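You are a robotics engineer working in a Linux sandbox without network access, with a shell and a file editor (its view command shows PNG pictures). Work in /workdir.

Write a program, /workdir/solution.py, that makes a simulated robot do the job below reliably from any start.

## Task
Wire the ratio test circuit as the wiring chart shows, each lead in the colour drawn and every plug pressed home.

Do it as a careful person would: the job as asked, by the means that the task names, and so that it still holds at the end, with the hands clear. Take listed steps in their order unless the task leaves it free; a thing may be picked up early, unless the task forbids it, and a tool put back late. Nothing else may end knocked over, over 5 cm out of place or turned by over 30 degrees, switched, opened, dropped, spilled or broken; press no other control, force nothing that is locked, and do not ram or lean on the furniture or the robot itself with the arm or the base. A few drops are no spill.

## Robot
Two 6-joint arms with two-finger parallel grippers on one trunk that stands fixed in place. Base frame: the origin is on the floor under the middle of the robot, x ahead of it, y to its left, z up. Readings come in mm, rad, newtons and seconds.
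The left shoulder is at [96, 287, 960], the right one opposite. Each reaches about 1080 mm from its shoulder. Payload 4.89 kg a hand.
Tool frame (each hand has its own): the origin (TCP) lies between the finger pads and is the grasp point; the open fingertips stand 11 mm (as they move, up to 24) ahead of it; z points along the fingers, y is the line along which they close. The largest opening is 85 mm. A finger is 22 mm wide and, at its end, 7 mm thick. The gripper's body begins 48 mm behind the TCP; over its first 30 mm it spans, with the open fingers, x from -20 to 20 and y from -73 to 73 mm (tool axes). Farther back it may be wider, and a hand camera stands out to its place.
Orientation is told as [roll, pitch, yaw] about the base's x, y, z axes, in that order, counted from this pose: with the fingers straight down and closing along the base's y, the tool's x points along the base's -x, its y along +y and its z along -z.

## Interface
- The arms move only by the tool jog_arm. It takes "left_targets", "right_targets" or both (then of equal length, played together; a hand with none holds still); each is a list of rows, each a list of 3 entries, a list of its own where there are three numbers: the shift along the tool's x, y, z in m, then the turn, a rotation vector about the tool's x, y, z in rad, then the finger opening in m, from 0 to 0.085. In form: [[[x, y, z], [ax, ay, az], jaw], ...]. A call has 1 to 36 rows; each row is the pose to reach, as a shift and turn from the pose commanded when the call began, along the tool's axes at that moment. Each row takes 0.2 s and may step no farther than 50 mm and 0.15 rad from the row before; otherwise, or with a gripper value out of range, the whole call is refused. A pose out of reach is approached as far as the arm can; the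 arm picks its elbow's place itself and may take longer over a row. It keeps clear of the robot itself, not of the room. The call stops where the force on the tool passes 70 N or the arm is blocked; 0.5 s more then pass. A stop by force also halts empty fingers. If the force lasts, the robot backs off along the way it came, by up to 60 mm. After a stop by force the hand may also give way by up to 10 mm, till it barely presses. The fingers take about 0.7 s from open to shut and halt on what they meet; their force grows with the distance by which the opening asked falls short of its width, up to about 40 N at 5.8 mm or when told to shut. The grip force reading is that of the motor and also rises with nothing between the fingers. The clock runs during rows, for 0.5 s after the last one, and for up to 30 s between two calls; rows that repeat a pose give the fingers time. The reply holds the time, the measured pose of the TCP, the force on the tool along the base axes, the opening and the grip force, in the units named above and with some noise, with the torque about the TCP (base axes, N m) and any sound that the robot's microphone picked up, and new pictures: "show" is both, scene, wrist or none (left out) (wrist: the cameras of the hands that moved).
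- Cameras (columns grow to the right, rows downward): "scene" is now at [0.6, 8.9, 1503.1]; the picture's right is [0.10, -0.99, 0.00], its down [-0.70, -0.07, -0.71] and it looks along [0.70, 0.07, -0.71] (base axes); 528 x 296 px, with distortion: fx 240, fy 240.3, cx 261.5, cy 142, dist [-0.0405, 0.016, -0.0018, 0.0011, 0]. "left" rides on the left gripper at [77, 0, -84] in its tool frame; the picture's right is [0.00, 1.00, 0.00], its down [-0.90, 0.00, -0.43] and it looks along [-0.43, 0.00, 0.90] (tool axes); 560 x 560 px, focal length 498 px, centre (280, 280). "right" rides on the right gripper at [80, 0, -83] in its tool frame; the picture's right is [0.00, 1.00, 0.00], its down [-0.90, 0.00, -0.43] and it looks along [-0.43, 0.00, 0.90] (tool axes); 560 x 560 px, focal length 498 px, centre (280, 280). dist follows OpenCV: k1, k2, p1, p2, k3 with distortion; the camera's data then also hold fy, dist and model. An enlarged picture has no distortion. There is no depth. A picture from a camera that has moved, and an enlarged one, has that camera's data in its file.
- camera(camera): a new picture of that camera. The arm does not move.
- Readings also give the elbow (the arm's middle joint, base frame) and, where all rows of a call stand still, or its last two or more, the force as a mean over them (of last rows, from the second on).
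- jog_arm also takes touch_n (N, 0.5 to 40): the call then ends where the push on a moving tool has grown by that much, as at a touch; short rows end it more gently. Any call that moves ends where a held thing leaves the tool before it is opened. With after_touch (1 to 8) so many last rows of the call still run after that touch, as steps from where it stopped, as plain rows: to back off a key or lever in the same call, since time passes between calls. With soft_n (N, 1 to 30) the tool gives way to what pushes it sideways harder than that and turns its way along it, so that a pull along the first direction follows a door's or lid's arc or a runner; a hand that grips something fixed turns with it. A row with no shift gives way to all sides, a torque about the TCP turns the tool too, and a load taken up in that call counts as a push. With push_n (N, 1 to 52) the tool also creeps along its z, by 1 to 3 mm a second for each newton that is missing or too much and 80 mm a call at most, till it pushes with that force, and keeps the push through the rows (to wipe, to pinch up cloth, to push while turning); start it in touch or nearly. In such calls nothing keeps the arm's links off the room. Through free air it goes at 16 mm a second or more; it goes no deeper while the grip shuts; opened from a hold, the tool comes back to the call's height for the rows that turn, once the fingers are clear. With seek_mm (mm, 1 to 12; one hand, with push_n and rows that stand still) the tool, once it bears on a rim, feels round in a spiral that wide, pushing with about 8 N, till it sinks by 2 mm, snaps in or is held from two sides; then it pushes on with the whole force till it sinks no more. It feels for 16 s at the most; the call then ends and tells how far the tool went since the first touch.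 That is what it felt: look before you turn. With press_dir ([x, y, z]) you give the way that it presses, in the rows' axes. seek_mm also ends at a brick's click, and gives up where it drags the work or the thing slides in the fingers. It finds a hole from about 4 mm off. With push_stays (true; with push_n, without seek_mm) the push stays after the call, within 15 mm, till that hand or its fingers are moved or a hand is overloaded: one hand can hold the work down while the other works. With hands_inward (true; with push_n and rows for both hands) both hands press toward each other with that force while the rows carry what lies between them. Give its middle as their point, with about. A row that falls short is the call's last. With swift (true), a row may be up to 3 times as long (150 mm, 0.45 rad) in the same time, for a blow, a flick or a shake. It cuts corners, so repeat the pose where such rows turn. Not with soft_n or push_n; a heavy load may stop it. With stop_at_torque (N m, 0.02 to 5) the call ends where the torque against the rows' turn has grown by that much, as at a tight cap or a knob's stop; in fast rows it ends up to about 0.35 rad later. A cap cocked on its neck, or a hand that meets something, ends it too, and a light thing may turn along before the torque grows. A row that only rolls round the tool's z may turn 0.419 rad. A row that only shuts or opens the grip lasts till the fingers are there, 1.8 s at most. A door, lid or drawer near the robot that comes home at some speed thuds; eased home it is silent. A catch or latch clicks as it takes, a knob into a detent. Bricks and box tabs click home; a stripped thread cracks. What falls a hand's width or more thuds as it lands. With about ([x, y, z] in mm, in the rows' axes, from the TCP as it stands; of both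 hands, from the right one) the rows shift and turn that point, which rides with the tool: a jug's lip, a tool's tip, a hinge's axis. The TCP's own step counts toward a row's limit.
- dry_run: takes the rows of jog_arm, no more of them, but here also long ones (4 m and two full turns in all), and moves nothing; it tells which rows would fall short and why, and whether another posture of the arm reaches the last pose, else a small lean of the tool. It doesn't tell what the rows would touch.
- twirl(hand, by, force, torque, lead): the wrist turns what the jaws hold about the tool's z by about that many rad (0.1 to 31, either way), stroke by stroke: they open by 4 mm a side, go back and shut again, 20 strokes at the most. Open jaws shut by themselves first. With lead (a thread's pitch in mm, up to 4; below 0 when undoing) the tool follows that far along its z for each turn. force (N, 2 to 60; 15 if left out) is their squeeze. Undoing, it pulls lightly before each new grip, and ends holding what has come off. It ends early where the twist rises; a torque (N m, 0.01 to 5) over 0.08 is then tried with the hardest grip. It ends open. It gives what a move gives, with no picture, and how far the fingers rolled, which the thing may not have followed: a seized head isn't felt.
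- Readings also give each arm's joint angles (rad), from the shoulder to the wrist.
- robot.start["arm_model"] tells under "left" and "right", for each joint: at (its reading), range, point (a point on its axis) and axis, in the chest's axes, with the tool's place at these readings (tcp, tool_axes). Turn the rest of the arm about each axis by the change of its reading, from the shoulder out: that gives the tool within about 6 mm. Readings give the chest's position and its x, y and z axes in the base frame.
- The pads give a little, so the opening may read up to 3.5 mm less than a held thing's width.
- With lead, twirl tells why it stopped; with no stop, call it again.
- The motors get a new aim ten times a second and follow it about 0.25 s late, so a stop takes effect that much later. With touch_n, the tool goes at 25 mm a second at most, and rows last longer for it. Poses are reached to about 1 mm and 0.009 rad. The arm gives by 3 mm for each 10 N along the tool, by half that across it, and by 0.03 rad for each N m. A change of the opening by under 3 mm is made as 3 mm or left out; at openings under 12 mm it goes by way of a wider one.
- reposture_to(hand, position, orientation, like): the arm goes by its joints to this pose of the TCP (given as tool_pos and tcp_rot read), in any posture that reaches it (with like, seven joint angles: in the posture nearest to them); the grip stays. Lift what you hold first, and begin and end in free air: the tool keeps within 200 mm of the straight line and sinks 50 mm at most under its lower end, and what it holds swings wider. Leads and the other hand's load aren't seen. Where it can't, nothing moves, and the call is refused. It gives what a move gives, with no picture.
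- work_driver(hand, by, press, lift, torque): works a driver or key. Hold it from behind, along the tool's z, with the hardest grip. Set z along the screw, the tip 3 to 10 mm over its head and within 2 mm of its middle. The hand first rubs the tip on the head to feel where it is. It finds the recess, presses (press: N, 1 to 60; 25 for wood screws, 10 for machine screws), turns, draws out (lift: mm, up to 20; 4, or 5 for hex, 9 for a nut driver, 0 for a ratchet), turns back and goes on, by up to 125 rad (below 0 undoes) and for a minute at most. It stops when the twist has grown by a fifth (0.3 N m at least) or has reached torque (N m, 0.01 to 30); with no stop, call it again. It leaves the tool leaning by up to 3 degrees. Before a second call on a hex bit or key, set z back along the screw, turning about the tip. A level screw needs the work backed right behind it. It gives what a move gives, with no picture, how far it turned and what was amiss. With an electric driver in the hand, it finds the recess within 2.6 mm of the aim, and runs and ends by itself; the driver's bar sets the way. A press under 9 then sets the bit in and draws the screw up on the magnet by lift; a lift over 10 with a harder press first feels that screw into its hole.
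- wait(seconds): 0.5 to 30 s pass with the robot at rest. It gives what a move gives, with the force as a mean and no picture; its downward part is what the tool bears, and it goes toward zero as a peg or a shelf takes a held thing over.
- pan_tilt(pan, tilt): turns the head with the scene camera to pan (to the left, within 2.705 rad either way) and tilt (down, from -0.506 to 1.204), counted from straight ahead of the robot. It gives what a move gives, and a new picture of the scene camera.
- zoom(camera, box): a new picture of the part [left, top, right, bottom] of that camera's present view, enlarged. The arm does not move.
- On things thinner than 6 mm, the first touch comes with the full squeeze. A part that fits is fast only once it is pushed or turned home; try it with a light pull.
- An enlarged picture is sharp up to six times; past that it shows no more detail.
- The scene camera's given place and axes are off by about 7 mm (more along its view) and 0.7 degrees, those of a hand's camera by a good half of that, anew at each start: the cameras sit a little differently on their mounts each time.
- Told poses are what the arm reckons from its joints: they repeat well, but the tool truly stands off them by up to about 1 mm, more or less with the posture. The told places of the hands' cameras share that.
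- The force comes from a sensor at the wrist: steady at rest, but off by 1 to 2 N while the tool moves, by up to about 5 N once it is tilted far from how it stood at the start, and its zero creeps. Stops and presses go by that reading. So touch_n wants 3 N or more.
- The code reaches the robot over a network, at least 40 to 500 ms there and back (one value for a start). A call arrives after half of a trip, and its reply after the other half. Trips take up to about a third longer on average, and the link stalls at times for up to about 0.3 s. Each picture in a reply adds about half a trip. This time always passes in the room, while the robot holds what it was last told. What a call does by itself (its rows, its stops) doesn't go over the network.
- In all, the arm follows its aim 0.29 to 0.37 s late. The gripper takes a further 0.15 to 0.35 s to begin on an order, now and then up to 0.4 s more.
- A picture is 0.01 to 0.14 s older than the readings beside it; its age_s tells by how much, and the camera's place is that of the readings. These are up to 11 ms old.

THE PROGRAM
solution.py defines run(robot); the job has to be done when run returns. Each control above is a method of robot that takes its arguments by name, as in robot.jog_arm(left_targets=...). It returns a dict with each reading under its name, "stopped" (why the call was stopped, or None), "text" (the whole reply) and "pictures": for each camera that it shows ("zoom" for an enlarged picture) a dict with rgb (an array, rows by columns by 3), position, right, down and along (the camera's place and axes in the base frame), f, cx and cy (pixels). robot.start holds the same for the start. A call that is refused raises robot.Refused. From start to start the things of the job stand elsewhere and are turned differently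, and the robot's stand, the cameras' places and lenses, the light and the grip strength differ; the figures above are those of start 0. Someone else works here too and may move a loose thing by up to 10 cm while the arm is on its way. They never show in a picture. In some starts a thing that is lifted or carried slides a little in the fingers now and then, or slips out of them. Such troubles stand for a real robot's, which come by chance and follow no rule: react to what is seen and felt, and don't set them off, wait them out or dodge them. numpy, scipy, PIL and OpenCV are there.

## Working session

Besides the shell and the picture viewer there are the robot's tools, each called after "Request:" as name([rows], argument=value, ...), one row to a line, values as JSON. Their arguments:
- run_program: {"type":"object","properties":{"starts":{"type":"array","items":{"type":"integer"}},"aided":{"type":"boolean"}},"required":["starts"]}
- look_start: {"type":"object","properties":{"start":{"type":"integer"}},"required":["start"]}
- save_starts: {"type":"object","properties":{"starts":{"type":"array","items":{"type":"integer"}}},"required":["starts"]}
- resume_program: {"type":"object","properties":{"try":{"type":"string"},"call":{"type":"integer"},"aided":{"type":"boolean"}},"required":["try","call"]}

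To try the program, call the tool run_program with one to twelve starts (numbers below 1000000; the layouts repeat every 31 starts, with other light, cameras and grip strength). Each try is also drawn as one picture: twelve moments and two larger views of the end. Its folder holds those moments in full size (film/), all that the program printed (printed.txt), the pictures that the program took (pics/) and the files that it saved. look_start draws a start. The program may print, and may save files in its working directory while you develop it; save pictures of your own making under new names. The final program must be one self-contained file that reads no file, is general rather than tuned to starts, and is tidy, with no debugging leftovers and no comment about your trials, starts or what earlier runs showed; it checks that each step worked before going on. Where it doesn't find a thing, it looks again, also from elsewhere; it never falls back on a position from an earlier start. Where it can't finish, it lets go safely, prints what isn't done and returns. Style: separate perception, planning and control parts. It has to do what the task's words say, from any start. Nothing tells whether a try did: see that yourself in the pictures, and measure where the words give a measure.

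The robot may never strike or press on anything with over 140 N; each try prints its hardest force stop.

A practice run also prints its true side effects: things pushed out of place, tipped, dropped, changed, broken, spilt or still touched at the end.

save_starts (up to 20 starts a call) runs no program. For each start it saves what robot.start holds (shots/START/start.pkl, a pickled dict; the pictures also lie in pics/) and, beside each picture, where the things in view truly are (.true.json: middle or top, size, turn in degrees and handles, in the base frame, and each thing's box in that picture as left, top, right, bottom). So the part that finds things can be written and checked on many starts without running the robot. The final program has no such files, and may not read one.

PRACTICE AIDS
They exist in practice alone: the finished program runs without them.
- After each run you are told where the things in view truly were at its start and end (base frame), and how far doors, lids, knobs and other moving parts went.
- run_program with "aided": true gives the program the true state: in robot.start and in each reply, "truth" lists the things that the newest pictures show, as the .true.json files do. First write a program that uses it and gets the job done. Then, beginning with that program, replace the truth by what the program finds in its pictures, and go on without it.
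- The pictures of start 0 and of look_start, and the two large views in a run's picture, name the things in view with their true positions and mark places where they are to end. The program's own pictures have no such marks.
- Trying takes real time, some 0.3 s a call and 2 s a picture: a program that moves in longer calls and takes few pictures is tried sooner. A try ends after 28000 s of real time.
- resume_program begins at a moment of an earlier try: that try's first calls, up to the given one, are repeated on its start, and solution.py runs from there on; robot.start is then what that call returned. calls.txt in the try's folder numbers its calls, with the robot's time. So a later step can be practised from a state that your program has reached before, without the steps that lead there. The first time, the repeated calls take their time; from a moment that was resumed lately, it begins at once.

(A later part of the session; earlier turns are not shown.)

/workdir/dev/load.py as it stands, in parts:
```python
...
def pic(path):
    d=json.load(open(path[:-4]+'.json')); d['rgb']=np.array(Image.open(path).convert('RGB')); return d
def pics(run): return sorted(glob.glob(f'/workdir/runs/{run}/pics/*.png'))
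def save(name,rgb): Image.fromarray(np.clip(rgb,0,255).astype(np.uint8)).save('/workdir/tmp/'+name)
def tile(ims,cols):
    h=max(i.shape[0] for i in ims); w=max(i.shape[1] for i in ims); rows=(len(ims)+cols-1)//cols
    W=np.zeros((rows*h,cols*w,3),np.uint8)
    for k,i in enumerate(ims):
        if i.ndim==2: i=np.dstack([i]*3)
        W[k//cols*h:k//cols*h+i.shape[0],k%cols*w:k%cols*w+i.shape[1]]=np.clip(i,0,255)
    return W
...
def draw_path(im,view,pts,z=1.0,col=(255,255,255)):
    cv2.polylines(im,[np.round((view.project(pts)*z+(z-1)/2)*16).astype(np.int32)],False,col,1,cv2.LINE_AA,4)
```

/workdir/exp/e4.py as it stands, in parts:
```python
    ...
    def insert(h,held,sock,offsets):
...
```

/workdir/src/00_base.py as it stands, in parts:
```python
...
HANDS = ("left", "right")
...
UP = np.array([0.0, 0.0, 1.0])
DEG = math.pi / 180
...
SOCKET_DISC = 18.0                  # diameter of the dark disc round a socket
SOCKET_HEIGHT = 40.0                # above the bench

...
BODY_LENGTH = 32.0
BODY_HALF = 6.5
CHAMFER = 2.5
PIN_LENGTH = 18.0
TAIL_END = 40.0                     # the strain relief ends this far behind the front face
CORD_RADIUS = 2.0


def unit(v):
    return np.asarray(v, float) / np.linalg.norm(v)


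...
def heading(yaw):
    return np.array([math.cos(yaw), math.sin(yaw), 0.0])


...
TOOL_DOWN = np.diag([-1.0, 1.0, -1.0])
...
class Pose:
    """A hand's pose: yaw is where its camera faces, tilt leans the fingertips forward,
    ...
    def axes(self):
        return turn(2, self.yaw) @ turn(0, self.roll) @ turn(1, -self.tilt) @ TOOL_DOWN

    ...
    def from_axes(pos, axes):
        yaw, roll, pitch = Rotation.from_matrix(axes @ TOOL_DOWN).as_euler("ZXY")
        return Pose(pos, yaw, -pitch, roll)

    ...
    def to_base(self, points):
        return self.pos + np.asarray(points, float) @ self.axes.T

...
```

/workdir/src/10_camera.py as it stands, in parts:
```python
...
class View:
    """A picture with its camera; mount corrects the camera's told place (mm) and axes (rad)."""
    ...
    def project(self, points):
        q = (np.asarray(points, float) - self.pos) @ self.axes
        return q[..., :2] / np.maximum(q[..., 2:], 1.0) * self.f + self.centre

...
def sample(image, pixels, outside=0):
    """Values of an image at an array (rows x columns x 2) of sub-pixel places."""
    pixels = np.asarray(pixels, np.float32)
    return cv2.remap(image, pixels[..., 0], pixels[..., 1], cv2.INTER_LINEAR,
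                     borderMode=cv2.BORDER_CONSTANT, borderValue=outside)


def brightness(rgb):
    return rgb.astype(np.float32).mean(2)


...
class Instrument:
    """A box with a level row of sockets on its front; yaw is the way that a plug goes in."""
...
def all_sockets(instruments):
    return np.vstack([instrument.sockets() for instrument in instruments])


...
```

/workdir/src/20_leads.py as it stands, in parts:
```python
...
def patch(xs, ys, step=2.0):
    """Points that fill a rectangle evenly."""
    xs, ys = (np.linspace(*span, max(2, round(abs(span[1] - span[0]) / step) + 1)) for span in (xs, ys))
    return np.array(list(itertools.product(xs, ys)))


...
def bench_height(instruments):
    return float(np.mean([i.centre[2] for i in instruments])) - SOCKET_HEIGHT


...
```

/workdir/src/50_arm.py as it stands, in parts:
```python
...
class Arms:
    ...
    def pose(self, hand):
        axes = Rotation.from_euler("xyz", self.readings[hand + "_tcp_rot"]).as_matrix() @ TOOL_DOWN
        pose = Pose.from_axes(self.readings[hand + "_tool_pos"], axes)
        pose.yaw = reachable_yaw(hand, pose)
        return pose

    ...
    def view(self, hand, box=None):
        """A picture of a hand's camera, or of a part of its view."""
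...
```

View /workdir/tmp/a.png

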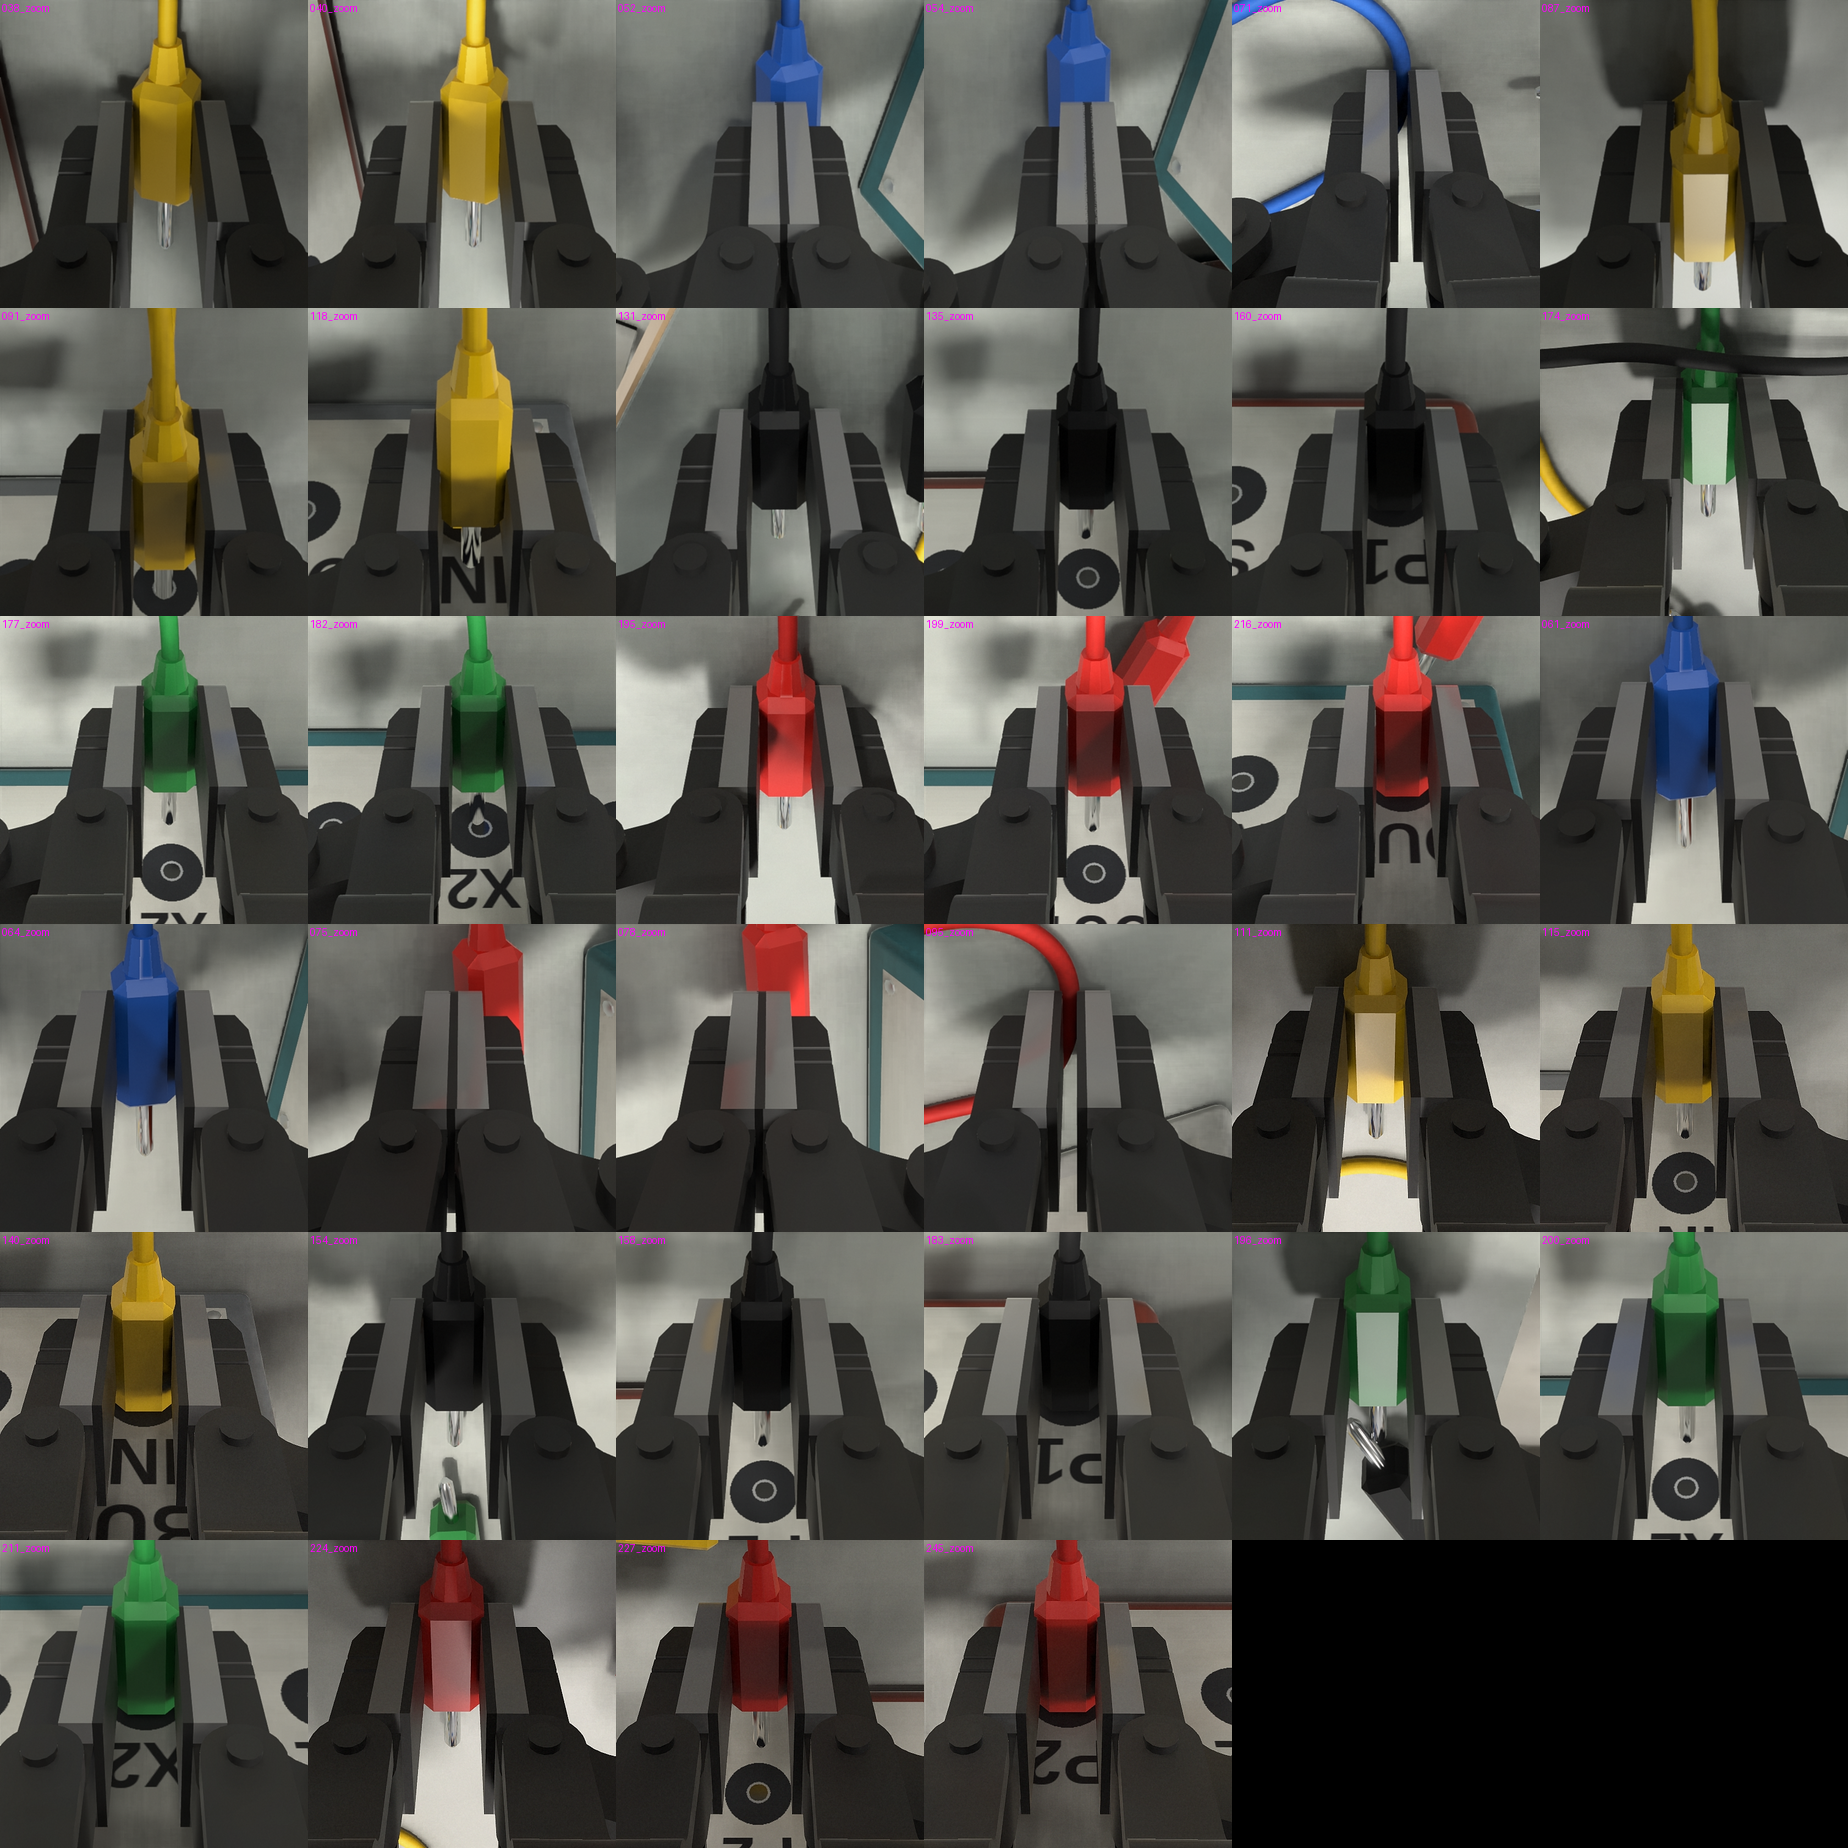

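```bash
cd /workdir/runs/008_start3/pics; ls ../../008_start5/pics/*.png | sed 's/.*\///' | grep -v zoom | tail -n +18 | tr '\n' ' '; python3 - <<'E'
import sys; sys.path.insert(0,'/workdir/dev')
from load import *
names=['3/061_left','3/062_right','3/078_left','3/082_right','3/169_left','3/166_left','3/222_left','3/223_right']
ims=[pic(f'/workdir/runs/008_start{n[0]}/pics/{n[2:]}.png')['rgb'][:370] for n in names]
fs=[f for f in pics('008_start5') if 'zoom' not in f]
ims+=[pic(f)['rgb'][:370] for f in (fs[-6],fs[-3],fs[-2],fs[-1])]
save('a.png',tile(ims,3))
E
```

```text
028_right.png 031_left.png 032_right.png 034_left.png 035_right.png 038_left.png 039_right.png 041_left.png 042_right.png 045_left.png 046_right.png 048_left.png 049_right.png 052_left.png 053_right.png 056_left.png 070_left.png 085_left.png 086_right.png 089_left.png 098_left.png 103_left.png 104_right.png 106_right.png 146_left.png 147_right.png 149_left.png 188_left.png 189_right.png 192_left.png 216_left.png 217_right.png 220_right.png 250_left.png 251_right.png 
```

View /workdir/tmp/a.png

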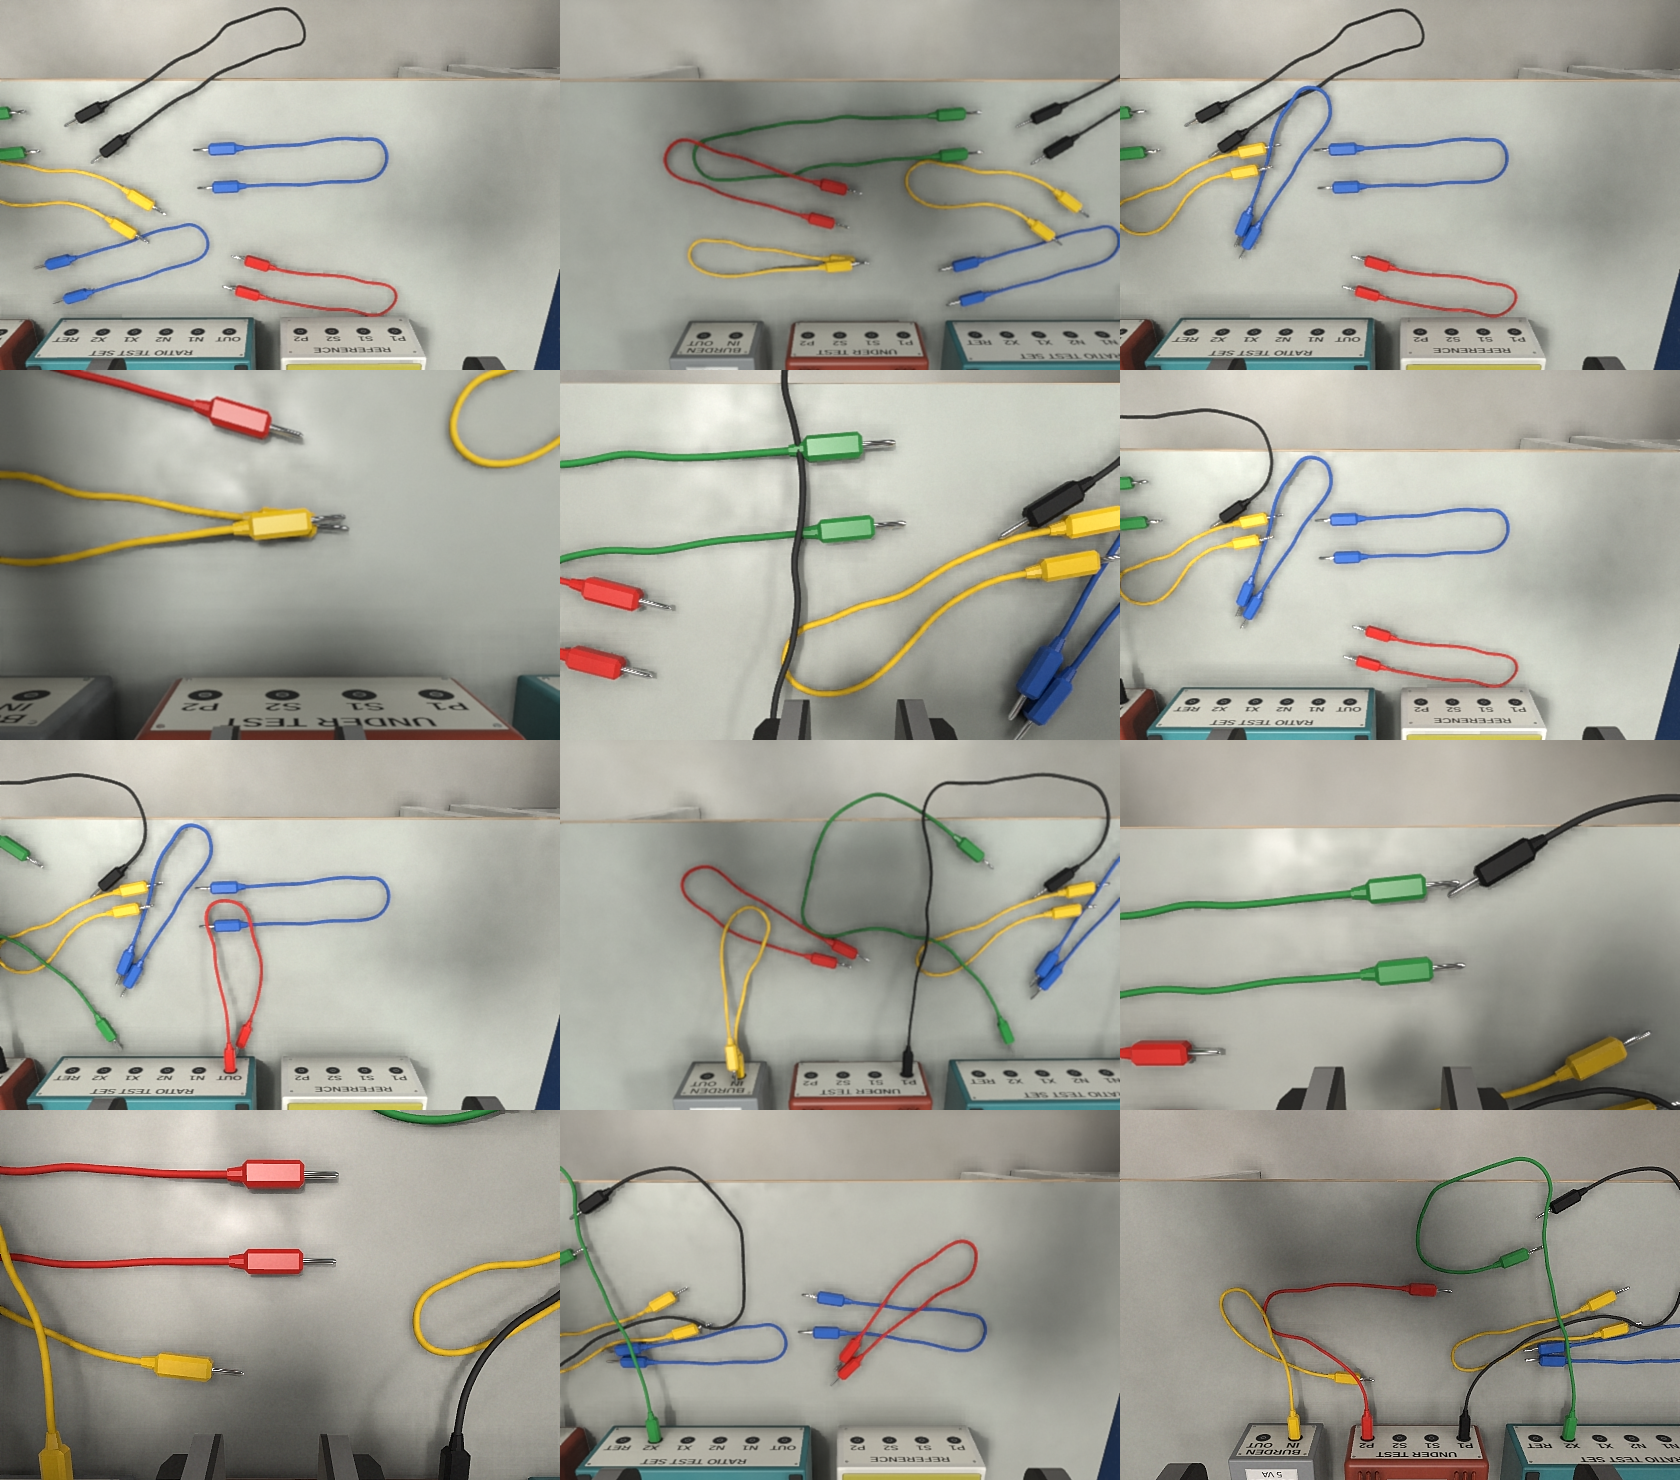

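```bash
cd /workdir && cat > src/25_held.py <<'E'
# ======================================================================================
# Perception: the plug between the fingers, and the socket ahead of it
# ======================================================================================

@dataclass
class Hold:
    """How a plug sits in the hand: its front face in the tool frame, and the hand's tilt that levels it."""
    place: np.ndarray
    tilt: float
    clarity: float = 0.0


def plug_edges():
    """The straight edges of a plug that its hand's camera sees from behind and above, with weights."""
    h, flat, back = BODY_HALF, BODY_HALF - CHAMFER, -BODY_LENGTH
    front, rear = -CHAMFER, back + CHAMFER
    half = (((front, 0, h), (front, flat, h), 1.5), ((front, flat, h), (front, h, flat), 1.2),
            ((rear, 0, h), (rear, flat, h), 1.0), ((back, 0, flat), (back, flat, flat), 0.7),
            ((rear, flat, h), (rear + 13, flat, h), 0.7), ((front - 13, flat, h), (front, flat, h), 0.7),
            ((rear, flat, h), (back, flat, flat), 0.4),
            ((rear, h, -flat), (rear, h, flat), 1.0), ((rear, h, -flat), (back, flat, -flat), 1.0),
            ((back - 3.5, RELIEF_RADII[0], 0), (-TAIL_END, RELIEF_RADII[1], 0), 0.6))
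    ends = np.array([edge[:2] for edge in half], float)
    return np.vstack([ends, ends * (1, -1, 1)]), np.tile([edge[2] for edge in half], 2)


def fit_hold(view, pose, expected):
    """Fits the plug's edges to a picture of the hand that holds it, starting from the expected hold."""
    ends, weights = plug_edges()
    image = np.sqrt(view.rgb.astype(np.float32) + 8)
    level = Pose(pose.pos, 0.0, expected.tilt).axes
    middle = expected.place @ level.T - (BODY_LENGTH / 2, 0, 0)
    ray = unit(middle - (view.pos - pose.pos) @ pose.axes @ level.T)
    ways = np.array([(-ray[2], 0, ray[0]), (ray[0], 0, ray[2]), (0, 1, 0)])
    shares = np.linspace(0.15, 0.85, 6)[:, None]

    def in_tool(states, points):
        """A state is the shift across the line of sight, along it and sideways, the pitch and the skew."""
        turns = Rotation.from_euler("yz", states[:, 3:] * (-DEG, DEG)).as_matrix()
        moved = (points + (BODY_LENGTH / 2, 0, 0)) @ turns.transpose(0, 2, 1)
        return (moved + (middle + states[:, :3] @ ways)[:, None]) @ level

    def scores(states, smooth, reach):
        a, b = np.moveaxis(view.project(pose.to_base(in_tool(states, ends.reshape(-1, 3))))
                           .reshape(len(states), -1, 2, 1, 2), 2, 0)
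        normal = (b - a)[..., ::-1] * (1, -1)
        normal *= reach / np.linalg.norm(normal, axis=-1, keepdims=True)
        points = a + shares * (b - a)
        one, other = (sample(smooth, (points + side * normal).reshape(len(states), -1, 2)) for side in (1, -1))
        contrast = np.linalg.norm((one - other).reshape(len(states), len(ends), -1, 3).mean(2), axis=2)
        return (contrast / (contrast + 1.0)) @ weights / weights.sum()

    coarse, fine = (cv2.GaussianBlur(image, (0, 0), sigma) for sigma in (1.8, 0.9))
    states = np.array(list(itertools.product(np.arange(-9, 9, 0.5), np.arange(-9, 10, 3), (-0.8, -0.27, 0.27, 0.8),
                                             np.arange(-21, 22, 3), (0.0,))))
    values = scores(states, coarse, 3.0)
    steps = np.array(list(itertools.product((-1, 0, 1), repeat=5))) * (0.2, 1.2, 0.2, 1.2, 1.0)
    fits = []
    for _ in range(6):
        state = states[values.argmax()]
        values[np.all(np.abs(states - state) <= (0.6, 6, 2, 3, 1), 1)] = 0
        for size in (1, 1, 1, 0.5, 0.5, 0.5, 0.25, 0.25, 0.12):
            near = scores(state + size * steps, *((coarse, 2.0) if size == 1 else (fine, 1.3)))
            state = state + size * steps[near.argmax()]
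        fits.append((near.max(), state))
    clarity, state = max(fits, key=lambda fit: fit[0])
    tip = in_tool(state[None], np.array([[PIN_LENGTH, 0, 0]]))[0, 0]
    tilt = expected.tilt - state[3] * DEG
    return Hold(tip - PIN_LENGTH * Pose(tip, 0.0, tilt).axes[0], tilt, clarity)


def find_ring(view, place, yaw, reach=5.0):
    """Where the bright ring round an empty socket's hole is, near a place on the panel; None if it isn't."""
    t = np.arange(24) * math.pi / 12
    frame = np.array([heading(yaw + math.pi / 2), UP])
    shifts = patch((-reach, reach), (-reach, reach), 0.15)
    grey = np.sqrt(cv2.GaussianBlur(brightness(view.rgb), (0, 0), 0.8) + 8)
    inside, ring, outside = (sample(grey, view.project(
        place + (shifts[:, None] + radius * np.column_stack([np.cos(t), np.sin(t)])) @ frame))
        for radius in (SOCKET_RING - 1.0, SOCKET_RING, SOCKET_RING + 1.2))
    contrast = np.sort(ring - np.maximum(inside, outside), 1)[:, 2:-6].mean(1)
    return place + shifts[contrast.argmax()] @ frame if contrast.max() > 0.8 else None


E
python3 - <<'E'
p='/workdir/src/00_base.py'; s=open(p).read()
s=s.replace("CORD_RADIUS = 2.0\n","RELIEF_RADII = (3.75, 3.05)         # near its middle and at its end\nCORD_RADIUS = 2.0\n")
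s=s.replace("SOCKET_HEIGHT =","SOCKET_RING = 3.0                   # radius of the bright ring round its hole\nSOCKET_HEIGHT =")
open(p,'w').write(s)
E
cat >> dev/load.py <<'E'
def run_data(run):
    d=f'/workdir/runs/{run}'; cal=pickle.load(open(d+'/cal.pkl','rb'))
    return cal['mount'],{h:[Instrument(*i) for i in cal['seen'][h]] for h in HANDS},pickle.load(open(d+'/rec.pkl','rb'))
def pictures_of(run):
    """(file, call name, kwargs, latest readings) for each picture taken by a call"""
    rec=pickle.load(open(f'/workdir/runs/{run}/rec.pkl','rb')); files=pics(run)[3:]; out=[]; rd=dict(rec[0][2])
    for name,kw,r in rec[1:]:
        rd={**rd,**r}
        for k in r.get('pictures',{}): out.append((files[len(out)],name,kw,rd))
    return out
def pose_of(rd,h):
    return Pose.from_axes(rd[h+'_tool_pos'],Rotation.from_euler('xyz',rd[h+'_tcp_rot']).as_matrix()@TOOL_DOWN)
def draw_hold(im,view,pose,hold):
    ax=Pose(hold.place,0.0,hold.tilt).axes
    E=np.vstack([plug_edges()[0],[[(0,2,0),(18,2,0)],[(0,-2,0),(18,-2,0)],[(18,-2,0),(18,2,0)]]])
    px=view.project(pose.to_base(hold.place+E@ax))
    for a,b in np.round(px*16).astype(int): cv2.line(im,tuple(a),tuple(b),(255,0,255),1,cv2.LINE_AA,4)
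E
cat > dev/t7.py <<'E'
from load import *
import time
ims=[]
for run in ('008_start3','008_start5'):
    mount,seen,rec=run_data(run)
    for f,name,kw,rd in pictures_of(run):
        if name!='zoom' or kw['camera']=='scene': continue
        h=kw['camera']; pose=pose_of(rd,h)
        if rd[h+'_opening']<10 or abs(pose.roll)>0.1: continue
        v=View(pic(f),mount[h]); t=time.time()
        exp=Hold(np.array([-18.,0,25]),10*DEG)
        H=fit_hold(v,pose,exp)
        S=all_sockets(seen[h]); front=pose.to_base(H.place); k=np.argmin(np.linalg.norm(S-front,axis=1))
        ring=find_ring(v,S[k],0.0) if abs(front[0]-S[k][0]+38)<9 and abs(pose.yaw)<.1 else None
        print(run[-1],f[-12:-9],h[0],H.place,round(H.tilt/DEG,1),round(H.clarity,2),'z above bench',round(front[2]-bench_height(seen[h]),1),'front-socket',(front-S[k]) if abs(pose.yaw)<.1 else '', None if ring is None else ring-S[k],round(time.time()-t,1))
        im=(255*(v.rgb/255.)**0.6).astype(np.uint8); draw_hold(im,v,pose,H)
        if ring is not None:
            t=np.linspace(0,6.3,30); draw_path(im,v,ring+np.column_stack([0*t,np.cos(t),np.sin(t)])*SOCKET_RING,col=(0,255,0))
        c=int(v.project(pose.to_base([0,0,20]))[0]); ims.append(im[20:,c-110:c+110])
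save('a.png',tile(ims,8))
E
cd dev && python3 t7.py
```

```text
3 087 r [-18.36  -0.78  10.97] 11.7 0.53 z above bench 19.4 front-socket  None 0.7
3 091 r [-18.48  -0.8   11.71] 12.7 0.51 z above bench 52.2 front-socket [-38.78  -0.76  11.39] None 0.6
3 118 r [-10.77  -1.21  16.43] 34.3 0.43 z above bench 45.9 front-socket [-10.04  -0.42   5.06] None 0.6
3 131 r [-17.56  -0.56  26.3 ] 11.7 0.74 z above bench 7.4 front-socket  None 0.6
3 135 r [-17.87  -0.58  26.4 ] 11.5 0.69 z above bench 41.8 front-socket [-38.08  -0.56   1.12] [0.   0.07 0.52] 0.7
3 160 r [-19.32  -0.79  21.71] 1.9 0.53 z above bench 45.8 front-socket [ 0.38 -0.07  5.07] None 0.5
3 174 l [-20.71  -0.47  28.38] 8.3 0.59 z above bench 4.4 front-socket  None 0.4
3 177 l [-18.94  -0.08  27.41] 9.7 0.7 z above bench 36.6 front-socket [-37.47  -1.07  -2.58] [ 0.    0.07 -0.22] 0.4
3 182 l [-18.86  -0.1   27.27] 9.7 0.66 z above bench 37.6 front-socket [-18.12  -0.59  -1.56] None 0.4
3 195 l [-17.08  -0.38  23.6 ] 9.8 0.75 z above bench 5.9 front-socket  None 0.4
3 199 l [-17.3   -0.05  23.78] 8.2 0.73 z above bench 38.1 front-socket [-38.31  -0.59  -1.08] [ 0.    0.37 -0.22] 0.4
3 216 l [-16.95  -0.23  23.35] 8.5 0.74 z above bench 39.7 front-socket [-1.08  0.26  0.53] None 0.4
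5 111 r [-18.32  -0.13  23.89] 10.2 0.76 z above bench 6.6 front-socket  None 0.4
5 115 r [-17.9    0.97  23.78] 10.0 0.72 z above bench 39.3 front-socket [-37.88   0.56  -0.31] [ 0.    0.37 -0.07] 0.5
5 140 r [-18.25   0.65  23.41] 9.4 0.8 z above bench 40.2 front-socket [0.18 0.29 0.56] None 0.4
5 154 l [-18.4    0.44  26.4 ] 10.2 0.72 z above bench 7.2 front-socket  None 0.4
5 158 l [-18.74   0.42  26.68] 10.0 0.75 z above bench 39.7 front-socket [-37.18   0.14  -0.1 ] [0.   0.37 0.67] 0.5
5 183 l [-17.05   0.38  19.96] 4.2 0.56 z above bench 47.2 front-socket [-3.    0.14  7.47] None 0.6
5 196 l [-16.43   0.31  25.15] 9.9 0.69 z above bench 7.4 front-socket  None 0.6
5 200 l [-16.45   0.85  25.37] 10.0 0.74 z above bench 40.6 front-socket [-38.99   0.79   0.31] [0.   0.22 0.07] 0.4
5 211 l [-16.03   0.67  24.68] 9.7 0.7 z above bench 41.5 front-socket [-0.54  0.19  1.24] None 0.4
5 224 r [-16.46   0.07  24.12] 10.3 0.75 z above bench 6.7 front-socket  None 0.4
5 227 r [-16.33   0.66  24.41] 10.3 0.72 z above bench 39.4 front-socket [-37.83   1.37  -0.2 ] [0.   0.37 0.37] 0.4
5 245 r [-16.27   0.34  24.06] 9.4 0.74 z above bench 40.0 front-socket [0.14 0.32 0.43] None 0.5
```

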